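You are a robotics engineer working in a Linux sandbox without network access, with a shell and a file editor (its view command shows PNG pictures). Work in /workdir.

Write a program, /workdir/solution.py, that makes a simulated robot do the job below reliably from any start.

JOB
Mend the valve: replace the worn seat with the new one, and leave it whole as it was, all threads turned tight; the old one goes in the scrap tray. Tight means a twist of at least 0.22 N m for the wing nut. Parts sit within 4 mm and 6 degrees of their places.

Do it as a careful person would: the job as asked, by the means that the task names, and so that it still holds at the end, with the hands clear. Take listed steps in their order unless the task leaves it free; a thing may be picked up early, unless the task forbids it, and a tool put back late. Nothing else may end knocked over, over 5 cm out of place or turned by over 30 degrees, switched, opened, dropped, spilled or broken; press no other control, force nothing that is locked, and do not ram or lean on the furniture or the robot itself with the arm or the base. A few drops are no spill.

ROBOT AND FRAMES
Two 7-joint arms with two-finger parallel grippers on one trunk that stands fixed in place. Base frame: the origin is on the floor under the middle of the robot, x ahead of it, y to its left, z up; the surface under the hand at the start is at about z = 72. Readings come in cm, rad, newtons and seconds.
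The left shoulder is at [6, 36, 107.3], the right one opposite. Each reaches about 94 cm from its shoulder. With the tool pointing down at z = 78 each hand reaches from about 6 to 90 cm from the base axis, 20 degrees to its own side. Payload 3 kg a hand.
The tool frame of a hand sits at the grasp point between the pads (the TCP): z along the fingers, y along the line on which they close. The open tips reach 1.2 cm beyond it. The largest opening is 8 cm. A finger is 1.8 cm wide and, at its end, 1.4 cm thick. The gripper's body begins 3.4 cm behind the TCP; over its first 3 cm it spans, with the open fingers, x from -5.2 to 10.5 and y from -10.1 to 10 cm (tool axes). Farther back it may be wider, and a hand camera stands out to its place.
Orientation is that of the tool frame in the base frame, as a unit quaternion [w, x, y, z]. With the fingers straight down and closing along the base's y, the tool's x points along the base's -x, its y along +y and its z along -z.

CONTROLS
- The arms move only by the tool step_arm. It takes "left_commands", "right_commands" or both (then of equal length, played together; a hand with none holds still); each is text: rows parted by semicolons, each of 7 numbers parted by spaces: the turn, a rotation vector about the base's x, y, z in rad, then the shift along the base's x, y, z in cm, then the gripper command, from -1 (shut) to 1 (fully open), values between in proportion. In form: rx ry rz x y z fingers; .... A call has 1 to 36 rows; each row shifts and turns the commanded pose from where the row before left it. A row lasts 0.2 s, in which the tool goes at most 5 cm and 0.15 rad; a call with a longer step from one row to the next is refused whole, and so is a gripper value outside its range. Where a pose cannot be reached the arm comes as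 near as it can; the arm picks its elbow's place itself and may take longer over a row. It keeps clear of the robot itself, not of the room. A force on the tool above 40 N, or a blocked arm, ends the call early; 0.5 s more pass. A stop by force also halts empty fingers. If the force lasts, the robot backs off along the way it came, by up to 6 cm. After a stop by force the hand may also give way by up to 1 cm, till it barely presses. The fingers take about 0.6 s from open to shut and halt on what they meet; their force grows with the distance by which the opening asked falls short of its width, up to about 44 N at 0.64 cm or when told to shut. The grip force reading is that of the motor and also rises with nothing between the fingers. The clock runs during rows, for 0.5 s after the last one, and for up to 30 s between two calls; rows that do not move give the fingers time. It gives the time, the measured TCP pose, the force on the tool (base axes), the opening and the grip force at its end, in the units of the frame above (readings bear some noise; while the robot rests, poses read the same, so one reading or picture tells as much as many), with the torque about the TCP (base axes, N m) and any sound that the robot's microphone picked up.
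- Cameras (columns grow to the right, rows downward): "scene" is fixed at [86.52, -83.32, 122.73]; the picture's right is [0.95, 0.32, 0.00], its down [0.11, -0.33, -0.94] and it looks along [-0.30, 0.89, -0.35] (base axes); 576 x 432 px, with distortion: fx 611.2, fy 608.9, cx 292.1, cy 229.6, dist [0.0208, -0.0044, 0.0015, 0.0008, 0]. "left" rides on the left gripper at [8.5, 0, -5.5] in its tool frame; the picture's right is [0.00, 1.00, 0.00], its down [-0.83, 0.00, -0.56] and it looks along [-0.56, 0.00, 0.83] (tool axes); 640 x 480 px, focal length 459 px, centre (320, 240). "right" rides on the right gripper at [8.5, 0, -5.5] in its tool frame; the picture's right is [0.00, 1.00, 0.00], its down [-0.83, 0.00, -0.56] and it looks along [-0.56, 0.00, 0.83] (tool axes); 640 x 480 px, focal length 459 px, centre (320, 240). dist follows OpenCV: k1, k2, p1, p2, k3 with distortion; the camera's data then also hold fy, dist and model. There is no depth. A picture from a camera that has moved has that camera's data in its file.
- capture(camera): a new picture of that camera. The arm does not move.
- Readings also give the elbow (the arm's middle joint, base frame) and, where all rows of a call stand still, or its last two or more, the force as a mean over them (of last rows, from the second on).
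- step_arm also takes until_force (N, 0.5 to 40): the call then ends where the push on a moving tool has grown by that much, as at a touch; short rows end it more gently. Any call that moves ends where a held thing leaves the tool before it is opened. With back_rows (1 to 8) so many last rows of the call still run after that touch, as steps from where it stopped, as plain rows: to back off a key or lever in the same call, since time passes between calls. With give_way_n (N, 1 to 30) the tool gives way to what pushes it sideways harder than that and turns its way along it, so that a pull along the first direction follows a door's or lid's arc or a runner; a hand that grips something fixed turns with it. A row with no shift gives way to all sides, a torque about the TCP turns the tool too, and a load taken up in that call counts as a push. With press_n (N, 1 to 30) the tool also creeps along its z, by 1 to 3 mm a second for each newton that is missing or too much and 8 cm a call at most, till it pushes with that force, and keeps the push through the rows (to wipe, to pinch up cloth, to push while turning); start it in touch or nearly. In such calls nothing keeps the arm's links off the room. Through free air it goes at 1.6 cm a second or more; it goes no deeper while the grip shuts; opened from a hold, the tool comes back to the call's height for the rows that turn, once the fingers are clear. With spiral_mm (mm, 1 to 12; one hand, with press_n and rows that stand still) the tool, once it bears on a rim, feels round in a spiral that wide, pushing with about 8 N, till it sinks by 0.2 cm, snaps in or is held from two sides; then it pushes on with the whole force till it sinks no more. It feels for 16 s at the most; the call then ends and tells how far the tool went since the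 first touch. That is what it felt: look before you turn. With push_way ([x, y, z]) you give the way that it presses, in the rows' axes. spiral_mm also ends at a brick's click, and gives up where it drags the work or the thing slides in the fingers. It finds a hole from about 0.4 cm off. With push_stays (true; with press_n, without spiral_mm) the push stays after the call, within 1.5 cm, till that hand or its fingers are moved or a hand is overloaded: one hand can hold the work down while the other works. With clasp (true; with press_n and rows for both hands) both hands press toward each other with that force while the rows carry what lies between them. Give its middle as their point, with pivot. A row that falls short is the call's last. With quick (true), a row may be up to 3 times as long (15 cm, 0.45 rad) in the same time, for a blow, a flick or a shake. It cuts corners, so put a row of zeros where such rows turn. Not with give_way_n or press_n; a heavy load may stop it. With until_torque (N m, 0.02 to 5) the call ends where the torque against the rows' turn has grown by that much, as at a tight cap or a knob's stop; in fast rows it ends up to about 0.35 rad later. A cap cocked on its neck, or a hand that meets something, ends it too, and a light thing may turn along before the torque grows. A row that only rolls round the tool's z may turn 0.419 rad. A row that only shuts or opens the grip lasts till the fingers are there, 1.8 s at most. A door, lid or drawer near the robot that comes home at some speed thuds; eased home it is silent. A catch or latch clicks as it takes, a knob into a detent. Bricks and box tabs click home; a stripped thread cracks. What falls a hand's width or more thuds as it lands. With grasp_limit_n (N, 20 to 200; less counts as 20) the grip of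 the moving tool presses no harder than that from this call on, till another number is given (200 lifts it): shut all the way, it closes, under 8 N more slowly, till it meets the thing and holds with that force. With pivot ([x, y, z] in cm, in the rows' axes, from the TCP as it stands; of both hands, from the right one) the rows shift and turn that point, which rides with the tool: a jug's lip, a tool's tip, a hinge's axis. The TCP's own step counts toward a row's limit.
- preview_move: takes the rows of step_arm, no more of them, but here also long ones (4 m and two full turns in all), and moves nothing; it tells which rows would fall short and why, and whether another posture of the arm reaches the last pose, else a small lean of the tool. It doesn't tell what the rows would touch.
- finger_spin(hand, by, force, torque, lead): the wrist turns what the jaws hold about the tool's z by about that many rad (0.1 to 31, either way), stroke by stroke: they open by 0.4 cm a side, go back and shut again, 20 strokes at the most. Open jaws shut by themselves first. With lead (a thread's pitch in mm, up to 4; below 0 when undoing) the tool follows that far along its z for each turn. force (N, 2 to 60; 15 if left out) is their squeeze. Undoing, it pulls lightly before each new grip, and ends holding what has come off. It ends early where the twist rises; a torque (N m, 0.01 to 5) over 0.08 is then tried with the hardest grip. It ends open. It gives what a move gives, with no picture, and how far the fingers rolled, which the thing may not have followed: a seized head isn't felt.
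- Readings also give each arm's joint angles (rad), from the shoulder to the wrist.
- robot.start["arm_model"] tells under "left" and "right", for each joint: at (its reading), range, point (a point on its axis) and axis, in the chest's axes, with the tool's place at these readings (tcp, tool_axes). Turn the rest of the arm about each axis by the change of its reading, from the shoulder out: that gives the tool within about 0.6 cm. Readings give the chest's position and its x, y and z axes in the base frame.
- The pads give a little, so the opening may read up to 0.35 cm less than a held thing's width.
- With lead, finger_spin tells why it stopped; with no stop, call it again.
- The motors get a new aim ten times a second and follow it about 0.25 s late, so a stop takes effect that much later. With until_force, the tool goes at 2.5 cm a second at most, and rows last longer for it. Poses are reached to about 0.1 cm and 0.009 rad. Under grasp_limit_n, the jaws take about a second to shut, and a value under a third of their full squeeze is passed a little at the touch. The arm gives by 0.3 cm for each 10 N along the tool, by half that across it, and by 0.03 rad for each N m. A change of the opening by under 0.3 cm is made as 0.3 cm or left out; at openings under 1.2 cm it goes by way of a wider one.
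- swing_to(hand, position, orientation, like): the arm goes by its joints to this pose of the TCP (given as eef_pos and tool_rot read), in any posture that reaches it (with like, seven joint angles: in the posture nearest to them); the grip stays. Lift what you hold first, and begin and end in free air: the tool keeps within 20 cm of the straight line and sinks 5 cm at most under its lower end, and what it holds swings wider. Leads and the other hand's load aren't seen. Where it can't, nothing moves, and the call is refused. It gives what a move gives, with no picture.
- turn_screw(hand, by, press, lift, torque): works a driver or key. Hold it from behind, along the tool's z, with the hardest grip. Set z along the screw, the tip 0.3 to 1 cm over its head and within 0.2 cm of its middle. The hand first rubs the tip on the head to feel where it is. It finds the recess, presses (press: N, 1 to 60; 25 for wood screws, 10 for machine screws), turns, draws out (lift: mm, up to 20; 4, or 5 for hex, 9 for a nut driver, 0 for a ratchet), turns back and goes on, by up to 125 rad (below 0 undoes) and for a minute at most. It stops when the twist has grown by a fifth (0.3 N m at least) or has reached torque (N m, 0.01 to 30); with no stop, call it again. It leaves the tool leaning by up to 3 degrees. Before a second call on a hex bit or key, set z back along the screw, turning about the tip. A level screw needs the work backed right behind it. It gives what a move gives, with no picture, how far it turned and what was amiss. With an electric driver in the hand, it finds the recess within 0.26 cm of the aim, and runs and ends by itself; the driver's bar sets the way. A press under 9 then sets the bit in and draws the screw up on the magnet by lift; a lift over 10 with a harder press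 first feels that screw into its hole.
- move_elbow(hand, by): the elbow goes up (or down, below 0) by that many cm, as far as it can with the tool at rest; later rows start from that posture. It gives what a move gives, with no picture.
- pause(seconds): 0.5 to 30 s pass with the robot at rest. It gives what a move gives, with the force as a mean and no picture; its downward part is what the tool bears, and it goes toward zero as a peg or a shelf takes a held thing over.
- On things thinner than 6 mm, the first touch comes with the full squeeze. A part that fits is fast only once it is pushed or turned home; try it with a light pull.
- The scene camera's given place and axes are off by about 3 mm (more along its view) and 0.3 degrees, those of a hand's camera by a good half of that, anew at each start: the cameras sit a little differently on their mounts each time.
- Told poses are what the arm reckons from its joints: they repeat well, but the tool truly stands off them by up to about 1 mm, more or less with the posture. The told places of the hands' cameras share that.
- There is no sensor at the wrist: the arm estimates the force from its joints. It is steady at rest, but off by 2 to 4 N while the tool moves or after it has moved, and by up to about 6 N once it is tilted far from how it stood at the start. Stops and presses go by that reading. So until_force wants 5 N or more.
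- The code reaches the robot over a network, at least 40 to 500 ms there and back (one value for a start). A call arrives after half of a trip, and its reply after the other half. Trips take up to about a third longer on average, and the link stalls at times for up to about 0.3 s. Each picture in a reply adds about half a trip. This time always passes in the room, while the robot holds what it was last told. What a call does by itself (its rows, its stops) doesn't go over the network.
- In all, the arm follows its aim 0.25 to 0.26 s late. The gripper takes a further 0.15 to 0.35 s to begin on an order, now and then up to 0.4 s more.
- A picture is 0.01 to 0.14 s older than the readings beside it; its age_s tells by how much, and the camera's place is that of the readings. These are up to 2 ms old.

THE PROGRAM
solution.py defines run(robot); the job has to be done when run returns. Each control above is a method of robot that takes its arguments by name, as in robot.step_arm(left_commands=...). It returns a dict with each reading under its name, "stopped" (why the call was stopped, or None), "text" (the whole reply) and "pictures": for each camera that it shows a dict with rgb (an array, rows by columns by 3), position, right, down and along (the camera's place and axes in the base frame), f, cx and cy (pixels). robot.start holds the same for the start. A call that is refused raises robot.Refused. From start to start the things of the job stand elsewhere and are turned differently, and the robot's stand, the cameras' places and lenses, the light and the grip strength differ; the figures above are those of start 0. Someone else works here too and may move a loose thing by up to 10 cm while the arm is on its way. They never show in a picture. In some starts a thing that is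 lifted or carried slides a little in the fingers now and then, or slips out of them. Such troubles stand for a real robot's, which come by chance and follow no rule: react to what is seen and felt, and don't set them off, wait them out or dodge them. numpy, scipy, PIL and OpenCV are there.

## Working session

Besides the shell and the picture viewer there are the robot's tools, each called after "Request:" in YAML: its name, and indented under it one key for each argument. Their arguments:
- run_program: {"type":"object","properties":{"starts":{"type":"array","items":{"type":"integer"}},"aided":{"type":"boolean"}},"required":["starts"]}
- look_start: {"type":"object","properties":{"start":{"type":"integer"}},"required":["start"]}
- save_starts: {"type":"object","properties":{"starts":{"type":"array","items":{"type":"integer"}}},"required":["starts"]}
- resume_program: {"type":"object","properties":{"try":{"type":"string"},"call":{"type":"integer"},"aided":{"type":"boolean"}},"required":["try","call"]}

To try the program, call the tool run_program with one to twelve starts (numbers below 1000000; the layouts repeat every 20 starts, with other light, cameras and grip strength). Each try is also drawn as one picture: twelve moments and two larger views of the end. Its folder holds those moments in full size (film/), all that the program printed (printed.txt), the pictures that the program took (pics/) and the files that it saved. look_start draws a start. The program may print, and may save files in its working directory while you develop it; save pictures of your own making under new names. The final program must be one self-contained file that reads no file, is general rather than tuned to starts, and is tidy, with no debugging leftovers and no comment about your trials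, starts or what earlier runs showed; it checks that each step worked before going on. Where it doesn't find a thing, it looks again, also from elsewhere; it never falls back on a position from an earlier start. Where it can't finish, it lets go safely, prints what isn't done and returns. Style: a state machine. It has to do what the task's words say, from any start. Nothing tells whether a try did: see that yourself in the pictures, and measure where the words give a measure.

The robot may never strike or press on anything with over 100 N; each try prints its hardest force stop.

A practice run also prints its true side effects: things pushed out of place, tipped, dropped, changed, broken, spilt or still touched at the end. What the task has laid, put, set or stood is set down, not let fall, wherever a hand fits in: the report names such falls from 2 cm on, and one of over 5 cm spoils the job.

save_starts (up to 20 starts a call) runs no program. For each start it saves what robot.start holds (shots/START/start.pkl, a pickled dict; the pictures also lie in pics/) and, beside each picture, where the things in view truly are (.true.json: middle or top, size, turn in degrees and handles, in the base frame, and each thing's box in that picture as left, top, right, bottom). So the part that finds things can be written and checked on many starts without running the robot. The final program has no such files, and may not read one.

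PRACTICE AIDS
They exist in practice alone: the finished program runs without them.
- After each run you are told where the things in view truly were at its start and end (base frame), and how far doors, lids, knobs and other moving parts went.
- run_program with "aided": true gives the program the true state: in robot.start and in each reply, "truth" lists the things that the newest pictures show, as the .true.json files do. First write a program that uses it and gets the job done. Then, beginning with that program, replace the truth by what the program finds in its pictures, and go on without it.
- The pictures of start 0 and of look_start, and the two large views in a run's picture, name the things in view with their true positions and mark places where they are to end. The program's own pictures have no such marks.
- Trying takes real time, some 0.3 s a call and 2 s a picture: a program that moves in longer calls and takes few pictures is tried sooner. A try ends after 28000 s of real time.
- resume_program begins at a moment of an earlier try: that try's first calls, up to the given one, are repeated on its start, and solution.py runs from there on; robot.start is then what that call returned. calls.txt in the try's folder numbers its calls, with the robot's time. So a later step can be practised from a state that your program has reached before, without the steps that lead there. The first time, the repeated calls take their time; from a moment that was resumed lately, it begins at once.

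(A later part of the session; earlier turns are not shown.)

```bash
cd /workdir; sed -n 1,420p src/60_job.py
```

```text
# ----------------------------------------------------------------------------------------- job

SEEN, LIKELY, SURE = 0.45, 0.53, 0.62
HOVER = 7.0
TWIST = 0.65
MOST_STEPS = 900


class Job:
    """The state machine. Each state is a method that does one step, checks it, and returns the next state."""

    def __init__(self, robot):
        self.robot = robot
        self.hands = [Hand(robot, side) for side in ("right", "left")]
        self.bench = Bench()
        self.hand = self.part = self.goal = self.tool = self.target = self.shift = None
        self.close_shots = self.failure = None
        self.felt_height = self.recheck = False
        self.detours = 0
        self.troubles = collections.Counter()

    def run(self):
        state, steps = self.find_valve, 0
        while state:
            steps += 1
            try:
                state = self.give_up("the work does not come to an end") if steps == MOST_STEPS else state()
            except (Trouble, self.robot.Refused) as trouble:
                state = self.take_stock(trouble)

    # ---- finding things

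    def find_valve(self):
        """Find the valve roughly, give the job to the nearer arm and draw the other one back."""
        bench, pictures = self.bench, self.robot.start["pictures"]
        shots = [Shot(pictures["scene"])] + [Shot(pictures[hand.side], hand) for hand in self.hands]
        if self.troubles:
            shots = []
        near = vec(40, 0, BENCH_GUESS)
        fit = search(itertools.chain(shots, self.look_about()), bench.whole, near, 90, enough=0.5)
        if fit.score < 0.4:
            return self.give_up("the valve was not found")
        self.hands.sort(key=lambda hand: apart(hand.shoulder, fit.pose.p))
        self.hand = self.hands[0]
        away = fit.pose.R[:, 1] @ (fit.pose.p - self.hand.shoulder) > 0
        bench.place_valve(Pose.upright(fit.pose.p, fit.pose.yaw + PI * (not away)))
        self.park(self.hands[1])
        return self.survey

    def look_about(self):
        """Pictures from high above, all over the room that the arms reach."""
        for hand in self.hands:
            for angle in (0.0, 0.7, -0.7):
                heading = angle * hand.mirror
                place = vec(*hand.shoulder[:2], BENCH_GUESS + 40) + 42 * level(heading)
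                hand.move(Pose(place, attitude(heading)))
                yield hand.look()
            self.park(hand)

    def park(self, hand):
        """Draw the hand back before its shoulder, but no farther aside than it takes to be out of the way."""
        x, y, _ = hand.shoulder
        if self.bench.valve.pose:
            y = np.clip(y, *(self.bench.valve.pose.p[1] + vec(-55, 55)))
        self.bench.travel(hand, Pose((x + 34, y, self.bench.level + 38), attitude(0.0)))

    def use(self, hand):
        if hand is not self.hand:
            self.park(self.hand)
            self.hand = hand

    def vantages(self, target, height, heading, pitch=0.0):
        """Tool poses from which the hand can look at the target, those nearest to what is asked first."""
        for more, lean, spin in itertools.product((0, 6, 12), (pitch, 0.2, -0.45), sorted(wrap(HEADINGS), key=abs)):
            tool = viewpoint(target, height + more, heading + spin, lean)
            if self.hand.reaches(tool) and self.bench.room_along(self.hand, [tool], 8.0) > 1.5:
                yield tool

    def look_from(self, tool):
        if tool:
            self.bench.travel(self.hand, tool, 8.0)
        return self.hand.look()

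    def view(self, *asked):
        return self.look_from(next(self.vantages(*asked), None))

    def survey(self):
        """Look the bench over from high above: the valve, the leaflet, the tray, the new seat and the bare room."""
        bench = self.bench
        shots = []
        for u, v in ((11, -15), (11, 4), (-15, 4), (-15, -15)):
            target = bench.valve.pose((u, v, 0))
            shots.append(self.view(target, 39, bench.valve.pose.yaw + PI / 2, -0.25))
        fit = search(shots, bench.whole, bench.valve.pose.p, 15)
        if fit.score < 0.35:
            raise Trouble("the valve is not where it seemed to be")
        fit = refine(shots, bench.whole, fit.pose, vec(1, 1, 1.5, 0, 0, 0.05), reaches=(9, 7, 5, 3, 2))
        bench.place_valve(Pose.upright(fit.pose.p, bench.valve.pose.yaw + wrap(fit.pose.yaw - bench.valve.pose.yaw, PI)))
        fit = search_leaflet(shots, bench.leaflet.shape, bench.valve.pose.p, bench.bodies(bench.leaflet))
        bench.leaflet.pose = fit.pose if fit.score > SEEN else None
        for thing in (bench.tray, bench.new):
            thing.pose = None
            fit = self.scan(thing, bench.valve.pose.p, 50, shots)
            if fit.score < SEEN:
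                return self.give_up(f"the {thing.name} was not found")
            thing.pose = fit.pose
        bench.map_bare(shots)
        return self.measure

    def measure(self):
        """Look at the valve from three sides. That gives its place and the camera's mounting error."""
        bench, hand = self.bench, self.hand
        middle = bearing(bench.valve.pose.p - hand.shoulder) - hand.mirror * hand.roll_middle
        self.close_shots = [self.view(bench.valve.pose((0, 0, 8)), 18.5, middle + spin) for spin in (2.05, 0, -2.05)]
        if self.calibrate(bench.level, 0.3) < 0.5:
            raise Trouble("the valve does not look as it should")
        return self.choose

    def calibrate(self, z, doubt):
        bench = self.bench
        pose = bench.valve.pose.shifted(UP * (z - bench.level))
        fit = refine(self.close_shots, bench.whole, pose, vec(0.5, 0.5, doubt, 0, 0, 0.03),
                     [(nut.shape, nut.pose) for nut in bench.nuts], reaches=(14, 14) + FAR, hand=self.hands[0])
        bench.place_valve(fit.pose)
        return fit.score

    def scan(self, thing, near, within, shots=()):
        """Search the bench for a thing: in these pictures, then in new ones from above and from all round."""
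        near, others = vec(*near[:2], self.bench.level), self.bench.bodies(thing)
        facing = bearing(near - self.hand.shoulder)
        views = [(near, 26, heading_of(self.hand.aim), -0.2), (near, 26, facing + PI, -0.2)]
        views += [(near + 14 * out, 28, facing, -0.3) for out in ring(6)]
        best = Fit()
        for shot in itertools.chain(shots, (self.view(*view).without(others) for view in views)):
            for fallen in (False, True)[:1 + bool(thing.shape.tumbles)]:
                best = best_of([best, search([shot], thing.shape, near, within, others, SURE, fallen)])
                if best.score > SURE:
                    return best
        return best

    def two_views(self, point, thing, height=20):
        """Pictures of a point from two sides that have it in plain view, with the edges of all other things blotted out."""
        hand, others, marks = self.hand, self.bench.bodies(thing), point + 1.5 * ring(6)
        options = [(99.0, hand.aim, UP)]
        for tool in self.vantages(point, height, heading_of(hand.aim)):
            eye = tool(EYE)
            hidden = np.any([shape.hides(pose.back(marks), pose.back(eye)) for shape, pose in others], 0).mean()
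            effort = 0.08 * (eye - point)[2] + 0.15 * abs(hand.roll(tool) - hand.roll(hand.aim)) + PI - tool.tilt
            options.append((4 * hidden + effort, tool, unit(eye - point)))
        _, first, ray = feasible(options)[0]
        _, second = feasible((cost + 5 * max(0.65 - np.linalg.norm(other - ray), 0), tool) for cost, tool, other in options)[0]
        return [self.look_from(tool).without(others) for tool in (first, second)]

    def sight(self, thing, shot, spread=ON_BENCH):
        """The best fit of a thing in one picture, close to where it is thought to be."""
        others = self.bench.bodies(thing)
        fit = refine([shot], thing.shape, thing.pose, spread, others, reaches=(8, 5, 3, 2, 2))
        if fit.score < SURE:
            poses = turns_of(thing.shape, thing.pose, 0.12) if spread[5] > 0.1 else [thing.pose]
            poses = sweep([shot], thing.shape, poses, square(0.12, 4 * spread[0]), 0.12, others)
            fit = best_of([fit] + [refine([shot], thing.shape, pose, spread, others) for pose in poses])
        return fit

    def check_tray(self, shot):
        """See where the tray stands now. Returns how far it has been moved."""
        tray = self.bench.tray
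        before, fit = tray.pose, self.sight(tray, shot)
        if fit.score < SEEN:
            fit = self.scan(tray, before.p, 30)
        if fit.score < SEEN:
            raise Trouble("the scrap tray does not show")
        tray.pose = fit.pose
        return apart(before.p, tray.pose.p)

    def check_hold(self, shot):
        """See how the part sits in the fingers now."""
        hand, part = self.hand, self.part
        tool, others = hand.pose, self.bench.bodies(part)

        def fit_from(pose):
            return refine([shot], part.shape, pose, IN_FINGERS, others, tool.R, tool.p, (9, 6, 4, 3, 2, 2))

        def merit(fit):
            return fit.score - 0.12 * min(np.linalg.norm(fit.pose.p - part.pose.p), 1.0)

        fit = fit_from(part.pose)
        if fit.score < SURE:
            spins = 0.15 * np.arange(*(-10, 11) if part.makeshift else (-3, 4)) if part.shape.period == PI else [0.0]
            poses = [part.pose.turned(UP * spin, part.pose.p).turned(tool.R[:, 1] * tip, tool.p)
                     for spin in spins for tip in np.arange(-0.5, 0.51, 0.1)]
            poses = sweep([shot], part.shape, poses, grid(0.1, 0.9 * tool.R[:, 0], 2.4 * tool.R[:, 2]), 0.1, others, keep=5)
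            fit = max([fit] + [fit_from(pose) for pose in poses], key=merit)
        if merit(fit) > 0.35:
            part.pose, hand.hold = fit.pose, tool.inverse() * fit.pose

    # ---- what comes next

    def choose(self):
        """Take the valve down to the worn seat, scrap that, build it up again, and turn the nuts tight."""
        bench = self.bench
        build = [bench.new] + bench.stack
        built = list(itertools.takewhile(lambda part: part.place == "valve", build))
        if self.recheck and all(part.pose and part.place != "askew" for part in bench.parts):
            self.recheck = False
            for part in [part for part in built if part not in bench.nuts][-1:]:
                part.miss()
        missed = [part for part in bench.parts if not part.pose]
        wrong = [part for part in bench.parts if part.place in ("valve", "askew") and part not in built]
        running, down = ([nut for nut in bench.nuts if nut in built and nut.stage == stage] for stage in ("running", "down"))
        if self.failure:
            return self.finish
        if missed:
            self.part = missed[-1]
            return self.seek
        if wrong:
            self.part, self.goal = wrong[-1], "tray" if wrong[-1] is bench.worn else "bench"
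        elif bench.worn.place != "tray":
            self.part, self.goal = bench.worn, "tray"
        elif running:
            self.part, self.goal = running[0], "tight"
        elif built != build:
            self.part, self.goal = build[len(built)], "valve"
        elif down:
            self.part, self.goal = down[-1], "tight"
        else:
            return self.inspect
        return self.locate

    def seek(self):
        """The part is not where it was: look for it there, on and beside the valve, and then all over the bench."""
        bench, part = self.bench, self.part
        shape = part.shape = part.shapes[0]
        last, others = part.last_seen, bench.bodies()
        near = Pose.upright((*last.p[:2], bench.level), last.yaw)
        height = bench.top(near.p, 6) - bench.level + 0.6

        def close_fit(pose):
            return refine(shots, shape, pose, ASKEW, others, reaches=FAR) if pose else Fit()

        def fits():
            nonlocal shots
            yield best_of([close_fit(bench.home(part)), close_fit(search(shots, shape, near.p, 15, others).pose)])
            yield search_heap(shots, shape, near, height, others, LIKELY)
            yield search_propped(shots, shape, near.p, others)
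            yield best_of(search_propped(shots, shape, near.p + UP * z, others) for z in (2.2, 4.4) if z < height)
            far = self.scan(part, near.p, 35)
            if far.score > 0.3:
                shots = self.two_views(shape.middle(far.pose), part)
                yield close_fit(far.pose)
                yield search_propped(shots, shape, vec(*shape.middle(far.pose)[:2], bench.level), others)

        if self.hands[0].spare_reach(Pose(near.p + UP * 15, attitude(0.0))) > 0:
            self.use(self.hands[0])
        shots, fit = self.two_views(near.p + UP * min(0.6 * height + 1, 9), part), Fit()
        for other in fits():
            fit = best_of([fit, other])
            if fit.score > LIKELY:
                break
        if fit.score < SEEN:
            raise Missing(f"the {part.name} was not found again")
        spin = wrap(fit.pose.yaw - last.yaw, shape.period) if shape.period else 0.0
        part.pose = Pose(fit.pose.p, fit.pose.R @ turn(UP * (last.yaw + spin - fit.pose.yaw) * (fit.pose.tilt < 0.5)))
        if part is bench.worn and apart(part.pose.p, bench.tray.pose.p) < 15:
            self.check_tray(shots[0])
        if part is bench.cover and part.pose.tilt > 2.5:
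            part.other_way_up()
        return self.tell_sides if len(part.shapes) > 1 and part is not bench.cover else self.size_up

    def tell_sides(self):
        """See from close by which way up the part lies. It counts as upside down only if that fits clearly better."""
        part, others = self.part, self.bench.bodies(self.part)
        if part.pose.tilt > PI / 2:
            part.other_way_up()
        shots = self.two_views(part.shape.middle(part.pose), part, 16)
        fits = [best_of(refine(shots, shape, pose, ASKEW, others, reaches=FAR) for pose in turns_of(shape, part.pose, 0.4))
                for shape in part.shapes]
        flipped = int(fits[0].score < 0.91 * fits[1].score)
        if fits[flipped].score < SEEN:
            part.miss()
            raise Trouble(f"the {part.name} is not where it seemed to be")
        part.shape, part.pose = part.shapes[flipped], fits[flipped].pose
        return self.size_up

    def size_up(self):
        """Say where a part that was found again now is. What fell into the tray or beside the valve is taken up anew."""
        bench, part = self.bench, self.part
        part.pose = part.pose.shifted(UP * max(bench.level - part.shape.lowest(part.pose), 0))
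        part.place = bench.place_of(part)
        self.recheck |= part.place == "askew" and apart(part.pose.p, bench.valve.pose.p) < 5
        if part.place == "bench":
            part.pose = Pose.upright((*part.pose.p[:2], bench.level), part.pose.yaw)
        if bench.on_stud(part):
            part.travel, part.stage = np.clip(part.pose.p[2] - bench.home(part).p[2], 0, THREAD), "running"
            part.pose, part.place = self.nut_pose(part.pose.yaw), "valve" if part.travel < 0.4 * THREAD else "askew"
        elif part.flipped or part.dropped and (part.place == "tray" and self.plan_grasp() or bench.crowds_valve(part)):
            part.place = "askew"
        return self.choose

    def destination(self, part):
        """Where the part is to go, and by which turns that pose may be varied."""
        bench = self.bench
        if self.goal == "tray":
            return bench.tray.pose.shifted(UP * TRAY_FLOOR), 0.0
        if isinstance(part, Nut):
            return bench.home(part).shifted(UP * THREAD), 0.0
        return bench.home(part), part.shape.period

    def plan_grasp(self, cants=(0.0,)):
        """Choose hand and grasp. What cannot go straight to its goal is first brought to a handier place."""
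        bench, part = self.bench, self.part
        part.take_by(part.ways[0])
        if bench.on_stud(part):
            return self.hands[0], self.nut_grasp(1 if self.goal == "bench" else -1)
        fallback = []
        for way, hand, pitch, cant in itertools.product(part.ways, self.hands, PITCHES + STEEP_PITCHES * part.fallen, cants):
            part.take_by(way)
            grasps = bench.grasps(hand, part, pitch, cant)[:2]
            awkward = 3 * abs(pitch) + 10 * abs(cant) + 2 * (hand is not self.hands[0]) + 4 * part.makeshift
            awkward += 0.7 * part.width * part.fallen
            fallback += [(strain + awkward, hand, tool, way) for strain, tool in grasps]
            if cant or part.fallen or part.makeshift or self.goal == "valve" and (pitch or hand is not self.hands[0]):
                continue
            if self.goal != "bench":
                grasps = feasible((strain + onward, tool) for strain, tool in grasps for onward, _ in bench.placings(
                    hand, part, tool.inverse() * part.pose, *self.destination(part))[:1])
            if grasps and grasps[0][0] < 7:
                return hand, grasps[0][1]
        if not fallback:
            return None
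        _, hand, tool, way = feasible(fallback)[0]
        part.take_by(way)
        self.goal = "bench"
        return hand, tool

    def plan_drag(self):
        """A part that no hand can grasp where it stands may still be drawn nearer by one finger."""
        bench, part = self.bench, self.part
        options = []
        for hand in self.hands if part in (bench.new, bench.worn) and bench.place_of(part) == "bench" else ():
            for strain, tool in bench.hooks(hand, part)[:6]:
                options += [(strain + cost, hand, tool, shift) for cost, shift in bench.drags(hand, part, tool)[:1]]
        if not options:
            return None
        _, hand, tool, self.shift = feasible(options)[0]
        self.goal = "nearer"
        return hand, tool

    def make_room(self):
        """No hand can get at the part: move aside what stands in the way, or take the valve down further."""
        bench, part = self.bench, self.part
        bench.shunned |= np.linalg.norm(bench.cells - part.pose.p, axis=2) < 13
        loose = bench.ignored = [other for other in bench.parts if other is not part and other.place != "tray" and other.shoves < 3]
        plan = self.plan_grasp() or self.plan_grasp(CANTS)
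        bench.ignored = []
        hindering = [other for other in loose if plan and bench.strain(*plan, part.opening, other.pose(other.shape.skin)) == math.inf]
        if not hindering:
            part.miss()
            raise Trouble(f"no hand can get at the {part.name}")
        if hindering[-1].place == "valve":
            hindering = [other for other in bench.parts if other.place == "valve"]
        if part.place == "bench":
            part.place = "askew"
        self.part, self.goal = hindering[-1], "bench"
        self.part.shoves += 1
        return self.locate

    # ---- moving a part

    def locate(self):
        """Hover over the part and see exactly where it is."""
        bench, part = self.bench, self.part
        plan = self.plan_grasp() or self.plan_drag() or self.plan_grasp(CANTS)
        if not plan:
            return self.make_room
        hand, self.tool = plan
        self.use(hand)
        bench.travel(hand, self.tool.shifted(UP * HOVER), 8.0 if self.goal == "nearer" else part.opening)
        shot = hand.look()
        if bench.on_stud(part):
            fit = self.sight(part, shot, vec(0.05, 0.05, 0.1, 0, 0, 0.3))
            fit.pose = Pose.upright(part.pose.p, fit.pose.yaw)
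        else:
            fit = self.sight(part, shot, ON_BENCH if part.place == "bench" else ON_VALVE)
        if fit.score < (0.3 if bench.on_stud(part) else SEEN):
            part.miss()
            raise Trouble(f"the {part.name} is not where it was")
        shift, spin = fit.pose.p - part.pose.p, wrap(fit.pose.yaw - part.pose.yaw, part.shape.period or 2 * PI)
        spin *= part.jaw is not None and not part.fallen
        part.pose = fit.pose
        if np.linalg.norm(shift) > 0.7 or abs(spin) > 0.3:
            return self.choose
        self.tool = self.tool.turned(UP * spin, self.tool.p).shifted(shift)
        hand.move(self.tool.shifted(UP * HOVER))
        return self.drag if self.goal == "nearer" else self.grasp

    def drag(self):
        """Hook one finger into the part's bore, and draw it along the bench."""
        hand, part = self.hand, self.part
        hand.feel(self.tool, gently=1.2)
        if hand.pose.p[2] > self.tool.p[2] + 0.8:
            raise Trouble(f"the fingers met something over the {part.name}")
        start = hand.pose.p
        hand.feel(hand.aim.shifted(self.shift), 12.0)
        part.pose = part.pose.shifted(hand.pose.p - start)
        part.miss()
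        hand.rise(HOVER)
        return self.choose

    def grasp(self):
        """Come down over the part and shut the fingers on it."""
        hand, part, on_stud = self.hand, self.part, self.bench.on_stud(self.part)
        if on_stud and not self.felt_height:
            self.feel_height()
        elif hand.feel(self.tool, 8.0 + 4.0 * part.fallen) and hand.pose.p[2] > self.tool.p[2] + 0.45:
            self.doubt()
            raise Trouble(f"the fingers met something over the {part.name}")
        hand.grip(0.0)
        if part.makeshift and 0.2 < hand.width < part.width + 0.6:
```

```bash
cd /workdir; sed -n 420,830p src/60_job.py
```

```text
        if part.makeshift and 0.2 < hand.width < part.width + 0.6:
            part.width = hand.width
        if abs(hand.width - part.width) > 0.3:
            self.doubt()
            raise Trouble(f"the fingers did not get the {part.name}")
        if on_stud:
            return self.unscrew if self.goal == "bench" else self.run_down
        return self.lift

    def doubt(self):
        """A grasp has failed. Unless a thread holds the part, it is looked for afresh, and so is what stands beside it."""
        if not self.bench.on_stud(self.part):
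            self.part.failed_grasps.append(self.tool)
            for part in self.bench.parts:
                if part is self.part or part.place == "bench" and part.pose and apart(part.pose.p, self.tool.p) < 12:
                    part.miss()

    def feel_height(self):
        """Touch the cover beside the nut with the fingertips, which tells the height better than pictures do."""
        hand, bench = self.hand, self.bench
        expected = bench.level + 11.1 + TIP
        touched = hand.feel(self.tool.shifted(UP * (expected - 0.8 - self.tool.p[2])), gently=1.6)
        if not touched or abs(hand.pose.p[2] - expected) > 0.8:
            raise Trouble("the cover was not felt where it shows")
        self.calibrate(bench.level + hand.pose.p[2] - expected, 0.02)
        self.felt_height = True
        self.tool = Pose(self.part.pose((0, 0, self.part.grip)), self.tool.R)
        hand.move(self.tool)

    def lift(self):
        """Draw the part straight up, clear of what it stood on or in. The pads have squared and centred it."""
        hand, part = self.hand, self.part
        hold = hand.pose.inverse() * part.pose
        square_axis = SIDEWAYS * np.sign(hold.R[1, 2]) if part.jaw is UP else unit(hold.R[:, 2] * (1, 0, 1))
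        hold = hold.turned(np.cross(hold.R[:, 2], square_axis), hold((0, 0, part.grip)))
        hold.p[1] -= hold((0, 0, part.grip))[1]
        hand.part, hand.hold, self.detours = part, hold, 0
        part.place, part.failed_grasps = "hand", []
        if hand.rise(max(2.5, self.bench.top(hand.pose.p, 1.5, part) + TIP + 0.6 - hand.pose.p[2]), 30.0):
            hand.part, part.dropped = None, True
            part.miss()
            raise Trouble(f"the {part.name} did not come up with the hand")
        return self.turn_over if part.flipped else self.carry

    def turn_over(self):
        """Pass the part to the other hand, fingertips to fingertips, which brings it the right way up."""
        bench, part, giver = self.bench, self.part, self.hand
        taker, way = self.hands[giver is self.hands[0]], part.upright_ways[0]
        middle = vec(giver.shoulder[0] + 42, 0.4 * bench.valve.pose.p[1], bench.level + 32)
        try:
            for hand, gap in ((giver, 0), (taker, 9)):
                R = turn(LENGTHWAYS * hand.mirror * PI / 2) @ attitude(PI / 4 - 0.5 * hand.mirror)
                bench.travel(hand, Pose(middle - gap * R[:, 2], R), None if hand.part else 8.0)
            self.check_hold(giver.look())
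            tool = Pose(part.pose(UP * (part.shape.height - way.grip)), taker.aim.R)
            taker.move(tool.shifted(-3.5 * tool.R[:, 2]))
            if not taker.feel(tool, 12.0):
                taker.grip(0.0)
            if abs(taker.width - way.width) > 0.3:
                raise Trouble(f"the other hand did not get the {part.name}")
            part.other_way_up()
            part.take_by(way)
            giver.part, self.hand = None, taker
            taker.part, taker.hold = part, taker.pose.inverse() * part.pose
        finally:
            idle = giver if self.hand is taker else taker
            idle.grip(8.0)
            idle.move(idle.aim.shifted(-9 * idle.aim.R[:, 2]))
            self.park(idle)
        return self.carry

    def plan_placing(self):
        """The pose in which to let go. What cannot be stood up in one go is laid so that the next grasp can do it."""
        bench, hand, part = self.bench, self.hand, self.part
        if self.goal != "bench":
            options = bench.placings(hand, part, hand.hold, *self.destination(part))
            if self.goal == "valve" and isinstance(part, Nut):
                options.sort(key=lambda option: abs(hand.roll(option[1] * hand.hold.inverse()) - 2.2))
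            if options:
                return options[0][1]
            self.goal = "bench"
        takers = self.hands if part is bench.worn or hand is not self.hands[0] else [hand]
        lying = bench.stance(part, hand.hold, Pose(UP * bench.level)).tilt > part.shape.steady
        options = []
        for spot in bench.spots(part)[::10 if lying else 1]:
            tool = Pose(spot.p + UP * part.grip, attitude(0.0))
            if min(taker.spare_reach(tool) for taker in takers) < (12 if lying else 3):
                continue
            stance = bench.stance(part, hand.hold, spot)
            placings = bench.placings(hand, part, hand.hold, stance, PI if part is bench.cover else 0.0)
            if lying:
                placings = feasible((strain + bench.ease(hand, part, pose, (-0.6,) + STEEP_PITCHES), pose)
                                    for strain, pose in placings[::3])
            options += placings[:1]
            if options and options[-1][0] < 1.5 or len(options) > (2 if lying else 5):
                break
        if not options:
            raise Trouble(f"there is no room for the {part.name}")
        return feasible(options)[0][1]

    def carry(self):
        """Bring the part over its goal, and look at both."""
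        bench, hand, part = self.bench, self.hand, self.part
        self.target = self.plan_placing()
        hover = HOVER + 2.0 * (self.goal == "tray")
        bench.travel(hand, (self.target * hand.hold.inverse()).shifted(UP * hover))
        shot = hand.look()
        self.check_hold(shot)
        if self.goal == "bench" and self.detours < 2:
            clutter = bench.clutter(shot, part, self.target)
            if clutter.sum() > 7:
                self.detours += 1
                bench.shunned |= ndimage.binary_dilation(clutter, iterations=5)
                return self.carry
        if self.goal == "tray" and self.check_tray(shot) > 0.6:
            return self.carry
        self.tool = self.target * hand.hold.inverse()
        if bench.strain(hand, self.tool, part.opening, bench.cloud(part)) == math.inf:
            raise Trouble(f"the {part.name} sits so in the fingers that the hand lacks room there")
        hand.move(self.tool.shifted(UP * hover))
        return self.fit if self.goal == "valve" else self.set_down

    def set_down(self):
        """Lower the part till it bears on the bench or the tray's floor.

        If it bears too early at a second spot as well, it has slid in the fingers and hangs lower than it seems.
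        """
        bench, hand, part = self.bench, self.hand, self.part
        if not hand.feel(self.tool.shifted(-UP * 3.0), gently=3.8):
            raise Trouble(f"the {part.name} found nothing to stand on")
        if hand.pose.p[2] > self.tool.p[2] + 0.45:
            self.check_hold(hand.look())
            if part.pose.p[2] > self.target.p[2] + (3.0 if self.detours else 0.45):
                self.detours += 1
                bench.bare &= ~bench.under(part, self.target)
                raise Trouble(f"the {part.name} met something on its way down")
        return self.release

    def fit(self):
        """Lower the part onto the valve and see by the depth that it is home. After a miss, aim a little aside."""
        hand, part = self.hand, self.part
        tool = self.tool.shifted(0.16 * level(2.4 * part.misses) * (part.misses > 1))
        if not hand.feel(tool.shifted(UP * 3.2), 8.0):
            hand.trust_reading()
            hand.settle(tool.shifted(UP * 3.2))
            hand.feel(tool.shifted(-UP * 0.6), gently=1.4)
        for force in () if isinstance(part, Nut) else (12.0, 28.0):
            if force < 20 or 0.15 < hand.pose.p[2] - tool.p[2] < 0.5 and part is self.bench.new:
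                self.press(force)
        short = hand.pose.p[2] - tool.p[2]
        if abs(short) > (0.4 if isinstance(part, Nut) else 0.28):
            self.count_miss()
            raise Trouble(f"the {part.name} does not go home")
        return self.start_thread if isinstance(part, Nut) else self.release

    def count_miss(self):
        """After every third miss the part is put down, to be taken anew, and the one beneath is looked at again."""
        self.part.misses += 1
        if self.part.misses % 3 == 0:
            self.goal, self.recheck = "bench", True

    def press(self, force):
        """Push down with about this force for a moment, and ease off again."""
        hand = self.hand
        rest = hand.aim
        hand.play([rest.shifted(-UP * 0.03 * force * share) for share in (0.3, 0.6, 1, 1, 1)])
        hand.play([rest.shifted(UP * min(hand.pose.p[2] - rest.p[2], 0))])

    def let_go(self):
        hand, part = self.hand, self.part
        hand.part = None
        hand.grip(max(hand.opening, part.opening))
        if hand.aim.p[2] < self.bench.level + 18:
            hand.rise(2.0)
            hand.move(hand.aim.shifted(UP * (HOVER - 2.0)))

    def release(self):
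        """Let go, and see that the part stands as it should."""
        bench, part = self.bench, self.part
        part.place, part.dropped = self.goal, False
        self.let_go()
        if self.target.tilt > part.shape.steady:
            part.miss()
            return self.choose
        part.pose = Pose.upright((*part.pose.p[:2], part.shape.lowest(self.target)), part.pose.yaw)
        shot = self.hand.look()
        fit = self.sight(part, shot, ON_VALVE if self.goal == "valve" else ON_BENCH)
        part.pose = fit.pose
        if self.goal == "tray":
            self.check_tray(shot)
        if fit.score < SEEN or part.flipped or self.goal != "bench" and bench.place_of(part) != self.goal:
            part.miss()
            raise Trouble(f"the {part.name} does not show where it was put")
        return self.choose

    # ---- threads

    def nut_pose(self, yaw):
        return Pose.upright(self.bench.home(self.part).p + UP * self.part.travel, yaw)

    def nut_grasp(self, way):
        """The grasp along the wings that leaves the wrist most room to turn this way."""
        hand, nut = self.hands[0], self.part
        tools = [Pose(nut.pose.p + UP * nut.grip, attitude(nut.pose.yaw + spin)) for spin in (0, PI)]
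        return min((tool for tool in tools if abs(hand.roll(tool)) < hand.roll_play - 0.3),
                   key=lambda tool: way * hand.roll(tool))

    def stroke(self, angle, swing=0.39, **until):
        """Turn the gripped nut and follow its thread. Returns whether the twist stopped it.

        How the stud pulls the tool aside over half a turn tells where it truly stands.
        """
        hand, nut = self.hand, self.part
        start, rows, off = hand.aim, math.ceil(abs(angle) / swing), hand.pose.p - hand.aim.p
        path = [start.turned(UP * part, nut.pose.p).shifted(UP * PITCH * part / (2 * PI))
                for part in angle * np.arange(1, rows + 1) / rows]
        stopped = hand.play(path, **until)
        turned = wrap(heading_of(hand.aim) - heading_of(start) - angle / 2) + angle / 2
        if abs(turned) > 2.5:
            pull = (off + hand.pose.p - hand.aim.p) * (0.25, 0.25, 0)
            nut.home = nut.home.shifted(pull @ self.bench.valve.pose.R)
        nut.travel = max(nut.travel + PITCH * turned / (2 * PI), 0.0)
        nut.pose = self.nut_pose(nut.pose.yaw + turned)
        return bool(stopped)

    def room_to_turn(self, way):
        """How far the wrist may turn this way before it takes a new grip, half a turn back."""
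        hand = self.hand
        return PI / 2 + 0.4 - way * hand.roll(hand.aim)

    def regrip(self, way):
        """Open, go half a turn back over the wings, and take the nut again."""
        hand, nut = self.hand, self.part
        high = Pose(nut.pose.p + UP * (nut.grip + 2.8), attitude(heading_of(hand.aim)))
        back = [high.turned(UP * -way * PI * k / 8, high.p) for k in range(1, 9)]
        down = [back[-1].shifted(-UP * drop) for drop in (1.6, 2.6, 2.8, 2.8)]
        path = [hand.aim, high] + back + down
        if hand.play(path + path[-1:], [nut.opening] * len(path) + [0.0]) or abs(hand.width - nut.width) > 0.3:
            raise Trouble(f"the fingers did not get the {nut.name} again")
        hand.trust_reading()

    def holds_fast(self):
        """Try the gripped nut with a light pull. If it gives, the hand stays up with it."""
        hand = self.hand
        start, z = hand.aim, hand.pose.p[2]
        hand.play([start.shifted(UP * 0.45)] * 2)
        fast = hand.pose.p[2] - z < 0.2
        if fast:
            hand.play([start])
        return fast

    def unscrew(self):
        """Half turn by half turn, till the nut comes away. If it jams, it is first turned back a little."""
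        hand, nut = self.hand, self.part
        limit = {} if nut.stage == "tight" else {"until_torque": 0.45}
        nut.twist, nut.stage = 0.0, "running"
        for _ in range(24):
            z = hand.pose.p[2]
            if nut.travel > 0.6 * THREAD and not self.holds_fast():
                nut.pose = nut.pose.shifted(UP * (hand.pose.p[2] - z))
                return self.lift
            if self.room_to_turn(1) < 0.1:
                self.regrip(1)
            if self.stroke(self.room_to_turn(1), 0.14 if limit else 0.39, **limit):
                self.turn_down(PI, 0.14, until_torque=0.45)
        raise Trouble(f"the {nut.name} does not come off")

    def start_thread(self):
        """Press the nut lightly on its stud and turn it till the thread has taken."""
        hand, nut = self.hand, self.part
        hand.play([hand.aim.shifted(-UP * 0.15)])
        while self.room_to_turn(-1) > 1.0:
            nut.travel = THREAD
            stopped = self.stroke(-1.0, 0.14, until_torque=0.45)
            if not stopped and self.holds_fast():
                hand.part, nut.place, nut.stage = None, "valve", "running"
                nut.pose = self.nut_pose(nut.pose.yaw)
                return self.run_down
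            if stopped:
                self.stroke(1.0, 0.14, until_torque=0.45)
                break
            hand.feel(hand.aim.shifted(-UP * 1.0), gently=1.0)
            hand.play([hand.aim.shifted(-UP * 0.15)])
        self.count_miss()
        raise Trouble(f"the thread of the {nut.name} does not take")

    def turn_down(self, most, swing, **until):
        """One stroke toward tight, with a new grip first if the wrist has run out."""
        if self.room_to_turn(-1) < 0.1:
            self.regrip(-1)
        return self.stroke(-min(most, self.room_to_turn(-1)), swing, **until)

    def run_down(self):
        """Run the nut down to a hair over the cover: one nut that pressed alone would tip it."""
        nut = self.part
        while nut.stage == "running" and nut.travel > 0.05:
            if self.turn_down((nut.travel - 0.04) * 2 * PI / PITCH, 0.39, until_torque=0.45):
                break
        nut.stage = "down"
        if all(other.place == "valve" and other.stage != "running" for other in self.bench.nuts):
            return self.tighten
        self.let_go()
        return self.choose

    def tighten(self):
        """Turn ever more slowly as the twist rises, till it is well over what counts as tight.

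        If that takes long, the cover may have settled, and the other nut is tried again.
        """
        bench, hand, nut = self.bench, self.hand, self.part
        stops, turned = int(nut.twist > 0), 0.0
        for _ in range(40):
            yaw = nut.pose.yaw
            if stops == 0:
                stops += self.turn_down(PI, 0.12, until_torque=0.35)
            elif stops == 1:
                stops += self.turn_down(1.4, 0.04, until_torque=TWIST)
            else:
                self.turn_down(0.04, 0.04)
            turned += abs(wrap(nut.pose.yaw - yaw))
            if hand.twist > TWIST:
                break
        else:
            raise Trouble(f"the {nut.name} does not get tight")
        if turned > 2.0:
            for other in bench.nuts:
                other.stage = "down"
        nut.twist, nut.stage = hand.twist, "tight"
        self.let_go()
        return self.choose

    # ---- the end, and what to do when a step fails

    def inspect(self):
        """See that the valve is whole and the worn seat still in the tray."""
        bench = self.bench
        shots = [self.view(bench.valve.pose((0, 0, 9)), 18.5, bench.valve.pose.yaw + PI / 2 + spin) for spin in (-0.7, 0.7)]
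        for part in bench.stack[1:2] + bench.stack[3:]:
            fit = refine(shots, part.shape, part.pose, vec(0.2, 0.2, 0.2, 0.04, 0.04, 0.3), bench.bodies(part), reaches=(8, 5, 3, 2))
            if np.linalg.norm(fit.pose.p - bench.home(part).p) > 0.4 or fit.pose.tilt > 0.1:
                return self.give_up(f"the {part.name} does not sit in its place")
        worn = bench.worn
        shot = self.view(worn.pose.p, 22, bearing(worn.pose.p - self.hand.shoulder), -0.25)
        self.check_tray(shot)
        if self.sight(worn, shot).score < SEEN or bench.place_of(worn) != "tray":
            worn.miss()
            raise Trouble("the worn seat does not show in the tray")
        return self.finish

    def finish(self):
        """Draw the hand clear and say how things stand."""
        bench = self.bench
        undone = [f"the {part.name} is not in its place" for part in [bench.new] + bench.stack if part.place != "valve"]
        undone += [f"the {nut.name} is not tight" for nut in bench.nuts if nut.place == "valve" and nut.stage != "tight"]
        undone += ["the worn seat is not in the scrap tray"] * (bench.worn.place != "tray")
        if self.failure:
            print(f"Not done: {'; '.join([self.failure] + undone)}.")
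        else:
            print("The valve has its new seat, both nuts are tight, and the worn seat is in the scrap tray.")
        if self.hand:
            with contextlib.suppress(Trouble, self.robot.Refused):
                self.park(self.hand)

    def take_stock(self, trouble):
        """After a failed step: get clear, and take the work up again from a fresh look."""
        print(f"Trouble: {trouble}.")
        self.troubles[str(trouble)] += 1
        if isinstance(trouble, Lost):
            self.part.miss()
            self.hand.part, self.part.dropped = None, True
        if self.failure:
            return self.put_down if self.hand and self.hand.part else self.finish
        if self.troubles[str(trouble)] >= getattr(trouble, "tries", Trouble.tries):
            return self.give_up(str(trouble))
        if isinstance(trouble, Missing):
            return self.choose
        if self.part is None:
            return self.find_valve
        return self.draw_back if isinstance(trouble, Lost) else self.back_off

    def draw_back(self):
        """The part has fallen and may stand round the fingers, so they rise before they open."""
        self.hand.rise(4.0)
        self.hand.grip(8.0)
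        return self.choose

    def back_off(self):
        hand = self.hand
        if hand.part:
            hand.rise(3.0, 20.0)
            return self.carry
        self.let_go()
        return self.choose

    def give_up(self, reason):
        """Set down what the hand holds, and end."""
        self.failure, self.goal = reason, "bench"
        return self.back_off if self.part else self.finish

    def put_down(self):
        """The last resort: lower the part where it is, and let go once something bears it."""
        hand, part = self.hand, self.part
        hand.part, part.place = None, "bench"
        hand.feel(hand.aim.shifted(UP * (self.bench.level - part.pose.p[2] - 0.5)))
        self.let_go()
        return self.finish


def run(robot):
    Job(robot).run()
```

```bash
cd /workdir; cat src/40_hand.py src/20_parts.py
```

```text
# --------------------------------------------------------------------------------------- hands

TIP = 1.19
HAND_BLOCKS = np.array([
    ((-2.5, -10.2, -6.0), (2.5, 10.2, -3.4)), ((-3.2, -10.4, -10.5), (3.2, 10.4, -6.0)),
    ((-5.3, -2.2, -8.1), (-3.0, 2.2, -4.1)), ((7.0, -1.4, -8.3), (10.8, 1.4, -4.6)),
    ((2.0, -0.7, -10.0), (8.0, 0.7, -6.2)), ((-4.6, -9.0, -16.0), (4.6, 9.0, -10.0)),
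    ((-5.0, -5.0, -29.0), (5.0, 5.0, -15.0))])
EYE, GAZE = vec(8.5, 0, -5.5), vec(-0.487, 0, 0.873)


class Trouble(Exception):
    """A step did not work out as it should. After so many tries, it is given up."""

    tries = 7


class Missing(Trouble):
    """A long search has come to nothing."""

    tries = 2


class Lost(Trouble):
    """The part is no longer between the fingers."""


def attitude(heading, pitch=0.0, cant=0.0):
    """Fingers down and the camera looking toward heading; pitch tips the fingers that way too, and cant to the side."""
    return turn(UP * heading) @ turn((cant, -pitch, 0)) @ np.diag([-1.0, 1.0, -1.0])


def heading_of(tool):
    return bearing(-tool.R[:, 0])


def viewpoint(target, height, heading, pitch=0.0):
    """The tool pose that has the camera so high over the target, with that in the clear part of the picture."""
    R = attitude(heading, pitch)
    return Pose(target - R @ (EYE - height / (R[2] @ GAZE) * GAZE), R)


def underside(tool):
    """The level of the lowest corner of the hand, without its fingers."""
    return tool.p[2] + np.min(HAND_BLOCKS * tool.R[2], 1).sum(1).min()


def gap_to_blocks(points, blocks):
    outside = np.maximum(np.maximum(blocks[:, 0] - points[:, None], points[:, None] - blocks[:, 1]), 0)
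    return math.sqrt(np.min(np.einsum("pbk,pbk->pb", outside, outside), initial=100.0))


class Hand:
    """One arm. pose is where the tool is, aim where it has been sent, and hold the held part's pose in the tool."""

    def __init__(self, robot, side):
        self.robot, self.side = robot, side
        self.mirror = 1 if side == "right" else -1
        model = robot.start["arm_model"][side]
        joints = np.array(model["point"])
        self.shoulder = vec(*robot.start["chest position"]) + joints[1] @ np.array(robot.start["chest axes"])
        self.span = np.linalg.norm(joints[3] - joints[1]) + np.linalg.norm(joints[5] - joints[3])
        reach = vec(*model["tcp"]) - joints[5]
        self.length = abs(reach @ model["axis"][6])
        self.offset = math.sqrt(reach @ reach - self.length ** 2)
        self.roll_middle, self.roll_play = np.mean(model["range"][6]), np.ptp(model["range"][6]) / 2
        self.calibration = Pose()
        self.part = self.hold = None
        self._read(robot.start)
        self.aim, self.opening = self.pose, min(self.width, 8.0)

    def _read(self, reply):
        def reading(name):
            return np.array(reply[f"{self.side}_{name}"], float)

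        self.pose = Pose(reading("eef_pos"), Rotation.from_quat(np.roll(reading("tool_rot"), -1)).as_matrix())
        self.width, self.twist = float(reading("grip_width")), reading("moment")[2]
        if self.part:
            self.part.pose = self.pose * self.hold

    def look(self):
        return Shot(self.robot.capture(camera=self.side)["pictures"][self.side], self)

    def wrist(self, tool):
        """The wrist's middle for this tool pose, with x pointing from the tool's axis back to the arm."""
        along = tool.R[:, 2]
        top = tool.p - self.length * along
        across = unit(np.cross(along, self.shoulder - top))
        inward = np.cross(across, along)
        return Pose(top + self.offset * inward, np.column_stack([inward, across, along]))

    def roll(self, tool):
        """How far the last joint is from the middle of its range; it grows with the heading."""
        x, y, _ = self.wrist(tool).R[:, 0] @ tool.R
        return wrap(math.atan2(y, x) + self.mirror * self.roll_middle)

    def spare_reach(self, tool):
        return self.span - np.linalg.norm(self.wrist(tool).p - self.shoulder)

    def within_reach(self, path):
        """The path, drawn toward the shoulder wherever the arm is too short for it."""
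        return [tool.shifted(unit((self.shoulder - tool.p) * (1, 1, 0)) * 1.1 * max(0.3 - self.spare_reach(tool), 0))
                for tool in path]

    def straightness(self, tool):
        """1 if the fingers point straight away from the shoulder, -1 if at it."""
        return unit(tool.p - self.shoulder) @ tool.R[:, 2]

    def reaches(self, tool):
        return (self.spare_reach(tool) > 0.4 and abs(self.roll(tool)) < self.roll_play - 0.3
                and apart(tool.p, self.shoulder) > 28 and self.straightness(tool) < 0.9)

    def clearance(self, tool, opening, cloud, level_z):
        """The least room between the hand at this pose and the points or the bench. Its very tips are left out."""
        fingers = np.array([((-1.1, opening / 2, z0), (1.1, opening / 2 + thick, z1))
                            for z0, z1, thick in ((0, 0.6, 1.9), (-1, 0, 2.4), (-3.4, -1, 2.8))])
        cloud = cloud[(cloud[:, 2] > tool.p[2] - 5) & (np.linalg.norm(cloud - tool((0, 0, -10)), axis=1) < 28)]
        wrist = self.wrist(tool)
        local, round_wrist = tool.back(cloud), wrist.back(cloud)
        near = local[np.linalg.norm(local[:, :2], axis=1) < 15]
        return min(gap_to_blocks(near, HAND_BLOCKS),
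                   gap_to_blocks(np.column_stack([near[:, 0], np.abs(near[:, 1]), near[:, 2]]), fingers),
                   np.maximum(np.hypot(*round_wrist[:, ::2].T) - 5.3, np.abs(round_wrist[:, 1]) - 10).min(initial=10.0),
                   underside(tool) - level_z, wrist.p[2] - 6.5 - 10 * abs(wrist.R[2, 1]) - level_z)

    def route(self, start, goal, stride=3.0, swing=0.14):
        """Poses, one for each row, from start to goal; the tool turns the way that the wrist can go."""
        spin = self.roll(goal) - self.roll(start) + wrap(bearing(goal.p - self.shoulder) - bearing(start.p - self.shoulder))
        spin += wrap(heading_of(goal) - heading_of(start) - spin)
        lean = rotvec(turn(-UP * spin) @ goal.R @ start.R.T)
        rows = math.ceil(max(np.linalg.norm(goal.p - start.p) / stride, (abs(spin) + np.linalg.norm(lean)) / swing, 1))
        return [Pose(start.p + t * (goal.p - start.p), turn(UP * spin * t) @ turn(lean * t) @ start.R)
                for t in np.arange(1, rows + 1) / rows]

    def play(self, path, openings=None, **until):
        """Lead the tool through the poses. Returns why it was stopped on the way, if it was."""
        openings = openings or [self.opening] * len(path)
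        stopped = None
        for first in range(0, len(path), 36):
            poses = [self.aim] + path[first:first + 36]
            rows = [(*rotvec(b.R @ a.R.T), *(b.p - a.p), opening / 4 - 1)
                    for a, b, opening in zip(poses, poses[1:], openings[first:])]
            text = "; ".join(" ".join(f"{value:.5f}" for value in row) for row in rows)
            reply = self.robot.step_arm(**{f"{self.side}_commands": text}, **until)
            self._read(reply)
            self.aim, self.opening, stopped = poses[-1], openings[first + len(rows) - 1], reply["stopped"]
            if stopped:
                self.aim = self._nearest_on(poses)
                break
        if self.part and abs(self.width - self.part.width) > 0.4:
            self._read(self.robot.pause(seconds=1.0))
            if self.width < 0.15:
                raise Lost(f"the {self.part.name} slipped out of the fingers")
        return stopped

    def _nearest_on(self, poses):
        """Where a stopped move leaves the aim: on its way, as far along as the tool got."""
        def step(a, b):
            return np.concatenate([b.p - a.p, 10 * rotvec(b.R @ a.R.T)])

        options = []
        for a, b in zip(poses, poses[1:]):
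            way, got = step(a, b), step(a, self.pose)
            part = way * np.clip(way @ got / (way @ way + 1e-9), 0, 1)
            options.append((np.linalg.norm(got - part), Pose(a.p + part[:3], turn(part[3:] / 10) @ a.R)))
        miss, aim = min(options, key=lambda option: option[0])
        return aim if miss < 0.5 else self.pose

    def trust_reading(self, share=0.5):
        """With no load on the tool, what it is off by is an error of the aim."""
        self.aim = self.aim.turned(share * rotvec(self.pose.R @ self.aim.R.T), self.aim.p)
        self.aim = self.aim.shifted(share * (self.pose.p - self.aim.p))

    def follow(self, path, opening=None):
        """Go along a path through free air, and make sure that the tool got to its end."""
        stopped = self.play(path, None if opening is None else [opening] * len(path))
        if stopped or np.linalg.norm(self.pose.p - self.aim.p) > 1.0:
            self.aim = self.aim if stopped else self.pose
            raise Trouble(f"the {self.side} hand did not get through ({stopped or 'out of reach'})")
        self.trust_reading()

    def move(self, goal, stride=3.0):
        self.follow(self.route(self.aim, goal, stride))

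    def settle(self, goal):
        """Move to a pose close by, unless the tool is there to a hair."""
        for _ in range(3):
            if np.linalg.norm(self.pose.p - goal.p) > 0.12 or np.linalg.norm(rotvec(self.pose.R @ goal.R.T)) > 0.015:
                self.move(goal, 2.0)

    def feel(self, goal, force=6.0, gently=0.0):
        """Go to the goal, the last stretch gently. True if something stopped the tool."""
        way = goal.p - self.aim.p
        slow = goal.shifted(-unit(way) * min(gently, np.linalg.norm(way)))
        path = self.route(self.aim, slow, 0.48) + (self.route(slow, goal, 0.12) if gently else [])
        return bool(self.play(path, until_force=force))

    def rise(self, by, force=15.0):
        return self.feel(self.aim.shifted(UP * by), force)

    def grip(self, opening):
        self.play([self.aim] * 2, [opening] * 2)


# ------------------------------------------------------------------------------------- things

STUD, STUD_TOP = 6.6, 12.15
PITCH, THREAD = 0.125, 0.8
TRAY_FLOOR = 0.4


def body_shape():
    s = Shape(0.3, PI, ORANGE)
    s.slab(8.0, 3.1, 3.5, 4.5, 0.37)
    s.tube(2.6, 0.59, 3.5)
    s.circle(2.6, 0.59)
    s.paint = GREY
    s.slab(8.43, 4.43, 0, 0.59, 0.1)
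    for side in (-1, 1):
        s.tube(0.4, 4.5, STUD_TOP - 0.1, x=side * STUD)
        s.circle(0.3, STUD_TOP, side * STUD)
        s.circle(0.32, 0.69, side * 7.23, 3.3)
        s.circle(0.32, 0.69, side * 7.23, -3.3)
    s.paint = ANY
    s.box((-1.3, 1.3), (-5.2, 5.2), (0.8, 3.4), ())
    s.tube(1.0, 4.5, 4.8, limbs=False)
    s.circle(1.0, 4.5)
    return s


def seat_shape(paint):
    s = Shape(0.2, cue=paint)
    s.tube(2.1, 0, 1.4, 1.09)
    s.tube(1.9, 1.4, 1.6, 1.29, limbs=False)
    for r, z in ((2.1, 0.03), (2.1, 1.4), (1.9, 1.6), (1.29, 1.6), (1.09, 1.4)):
        s.circle(r, z)
    return s


def flipped_seat_shape():
    s = Shape(0.2, cue=BLUE)
    s.tube(1.9, 0, 0.2, 1.29, limbs=False)
    s.tube(2.1, 0.2, 1.6, 1.09)
    for r, z in ((2.1, 0.2), (2.1, 1.6), (1.09, 1.6)):
        s.circle(r, z)
    return s


def poppet_shape():
    s = Shape(0.2, cue=RED, tumbles=((1.8, 0), (0.85, 0)))
    s.tube(1.7, 0.8, 1.41)
    s.paint = GREY
    s.tube(0.95, 0, 0.8)
    s.tube(0.6, 1.75, 6.0)
    s.tube(0.4, 1.41, 6.4, limbs=False)
    for r, z in ((0.95, 0), (1.7, 0.8), (1.7, 1.41), (0.6, 1.75), (0.4, 6.4)):
        s.circle(r, z)
    return s


def barrel_shape():
    s = Shape(0.25, cue=ORANGE, tumbles=((PI / 2, 0),))
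    s.tube(2.8, 0, 5, 2.37)
    for r, z in ((2.8, 0), (2.8, 5), (2.37, 5)):
        s.circle(r, z)
    return s


def guide_shape(flipped=False):
    s = Shape(0.25, PI / 2, ORANGE)
    for out in ring(4):
        for side in (-0.15, 0.15):
            s.line(*(r * out + side * np.cross(UP, out) + (1.6 if flipped else 1.3) * UP for r in (1.1, 1.6)))
    for r, bore, *ends in ((2.15, 1.61, 0, 0.5), (2.8, 1.61, 0.5, 1.3), (1.1, 0.76, 0.5, 2.1)):
        s.tube(r, *sorted(2.1 - z if flipped else z for z in ends), bore, limbs=r == 2.8)
    for r, z in (((2.8, 0.8), (2.8, 1.6), (2.15, 2.1), (1.61, 2.1), (1.1, 1.6), (0.76, 1.6)) if flipped else
                 ((2.8, 0.5), (2.8, 1.3), (1.61, 1.3), (1.1, 2.1), (0.76, 2.1))):
        s.circle(r, z)
    return s


def cover_shape():
    s = Shape(0.3, PI, tumbles=((PI, 0),))
    s.box((-8, 8), (-2.8, 2.8), (0, 0.8))
    s.tube(1.75, 0.8, 2.8, 1.34)
    s.tube(1.81, 2.8, 5.0, 1.34)
    s.tube(1.7, 5.0, 5.2, 1.34, limbs=False)
    for r, z in ((1.34, 0), (1.75, 0.8), (1.7, 5.2), (1.34, 5.2)):
        s.circle(r, z)
    for z, side in itertools.product((0, 0.8), (-1, 1)):
        s.circle(0.56, z, side * STUD)
    return s


def flipped_cover_shape():
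    s = Shape(0.3, PI)
    s.tube(1.78, 0, 4.4, 1.34)
    s.box((-8, 8), (-2.8, 2.8), (4.4, 5.2))
    for r, x in ((1.34, 0), (0.56, STUD), (0.56, -STUD)):
        s.circle(r, 5.2, x)
    return s


def nut_shape():
    s = Shape(0.15, PI, tumbles=((PI / 2, -0.31), (PI / 2, 0.31), (2.09, 0)))
    s.tube(0.9, 0, 1.27, 0.45)
    for r, z in ((0.9, 0), (0.9, 1.27), (0.45, 1.27)):
        s.circle(r, z)
    wing = ((0.8, 0.39), (1.32, 0.39), (2.19, 1.73), (1.85, 2.55), (1.63, 2.55), (0.74, 1.32))
    for side in (-1, 1):
        s.prism([(side * x, -0.15, z) for x, z in wing], (0, 0.3, 0), range(5))
    return s


def tray_shape():
    s = Shape(0.4, PI, RED)
    s.box((-4.6, 4.6), (-5.6, 5.6), (0, TRAY_FLOOR), ())
    for k in (-1, 1):
        s.box((-4.2, 4.2), (k * 5.7, k * 6.0), (0, 2.5), ())
        s.box((k * 4.7, k * 5.0), (-5.2, 5.2), (0, 2.5), ())
        for inset, z in ((0, 0.1), (0, 2.45), (0.3, 2.45)):
            s.line((-3.9, k * (6 - inset), z), (3.9, k * (6 - inset), z))
            s.line((k * (5 - inset), -4.9, z), (k * (5 - inset), 4.9, z))
    return s


def leaflet_shape():
    """A board that leans back; the origin is the middle of its foot."""
    s = Shape(0.7, 2 * PI, ANY)

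    def at(x, up):
        return x, 0.5 * up, 0.15 + 0.866 * up

    s.prism([at(x, up) + vec(0, 0.26, -0.15) for x, up in ((-21, 0), (21, 0), (21, 30), (-21, 30))], (0, -0.26, 0.15))
    s.prism([(-21, 0.3, 0), (-21, 19.3, 0), (-21, 15.3, 25.9)], (42, 0, 0), ())
    for x0, x1, low, high in ((-20.2, 20.2, 0.9, 9.65), (-20.2, 0, 18.4, 27.2), (4.5, 16.1, 1.25, 7.3)):
        for a, b in (((x0, low), (x1, low)), ((x0, high), (x1, high)), ((x0, low), (x0, high)), ((x1, low), (x1, high))):
            s.line(at(*a), at(*b))
    s.line(at(0, 0.9), at(0, 18.4))
    return s


def finger_shape(width):
    s = Shape(1.0)
    for side in (-1, 1):
        profile = ((0.05, 1.3), (1.5, 1.3), (2.8, -2), (2.8, -6), (0.05, -6))
        s.prism([(-1.1, side * (width / 2 + y), z) for y, z in profile], (2.2, 0, 0), ())
    return s


class Thing:
    """Something on the bench. Once it is missed, its pose is None and last_seen tells where it was."""

    def __init__(self, name, shape):
        self.name, self.shape = name, shape
        self.pose = self.last_seen = None

    def miss(self):
        self.pose, self.last_seen = None, self.pose or self.last_seen


class Way(collections.namedtuple("Way", "grip width jaw play", defaults=(None, 0.4))):
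    """A way to take a part: the height of the grip over its foot, the width that the pads meet there, the line on
    which the jaws close (None: any across its axis), and by how much they may be off that line."""


class Part(Thing):
    """A loose part. home is its foot in the valve's frame. Its place is "valve", "bench", "tray", "hand",
    or "askew", which is anywhere and anyhow else.

    Only the first of the ways to take it serves to fit it. If it can land upside down, it has a second shape for that,
    and may have a way of its own to be taken then.
    """

    def __init__(self, name, shapes, home, *ways, flipped_way=None):
        super().__init__(name, shapes[0])
        self.shapes, self.home = shapes, Pose(home)
        self.upright_ways, self.flipped_ways = ways, (flipped_way,) if flipped_way else ways
        self.place, self.misses, self.shoves, self.dropped = "valve", 0, 0, False
        self.failed_grasps = []
        self.take_by(ways[0])

    def take_by(self, way):
        self.grip, self.width, self.jaw, self.play = way
        self.opening = way.width + 1.4 + 4 * (way.play - 0.4)
        self.makeshift = way is not self.ways[0]

    @property
    def ways(self):
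        return self.flipped_ways if self.flipped else self.upright_ways

    @property
    def fallen(self):
        return self.pose.tilt > 0.7

    @property
    def flipped(self):
        return self.shape is not self.shapes[0]

    def other_way_up(self):
        """Go over to the other shape, with the pose that leaves the part where it is."""
        self.shape = self.shapes[not self.flipped]
        self.pose = self.pose * Pose(UP * self.shape.height, turn(LENGTHWAYS * PI))


class Nut(Part):
    """travel is how far it stands over the cover and twist what it was last turned tight with.
    On its stud, its stage is "running", "down" or "tight"."""

    def __init__(self, name, side):
        super().__init__(name, [nut_shape()], (side * STUD, 0, 11.1),
                         Way(1.45, 1.7, SIDEWAYS), Way(1.73, 4.05), Way(0.75, 1.5, UP), Way(0.9, 1.5, UP, 1.0))
        self.travel, self.twist, self.stage = 0.0, 0.0, "tight"
```

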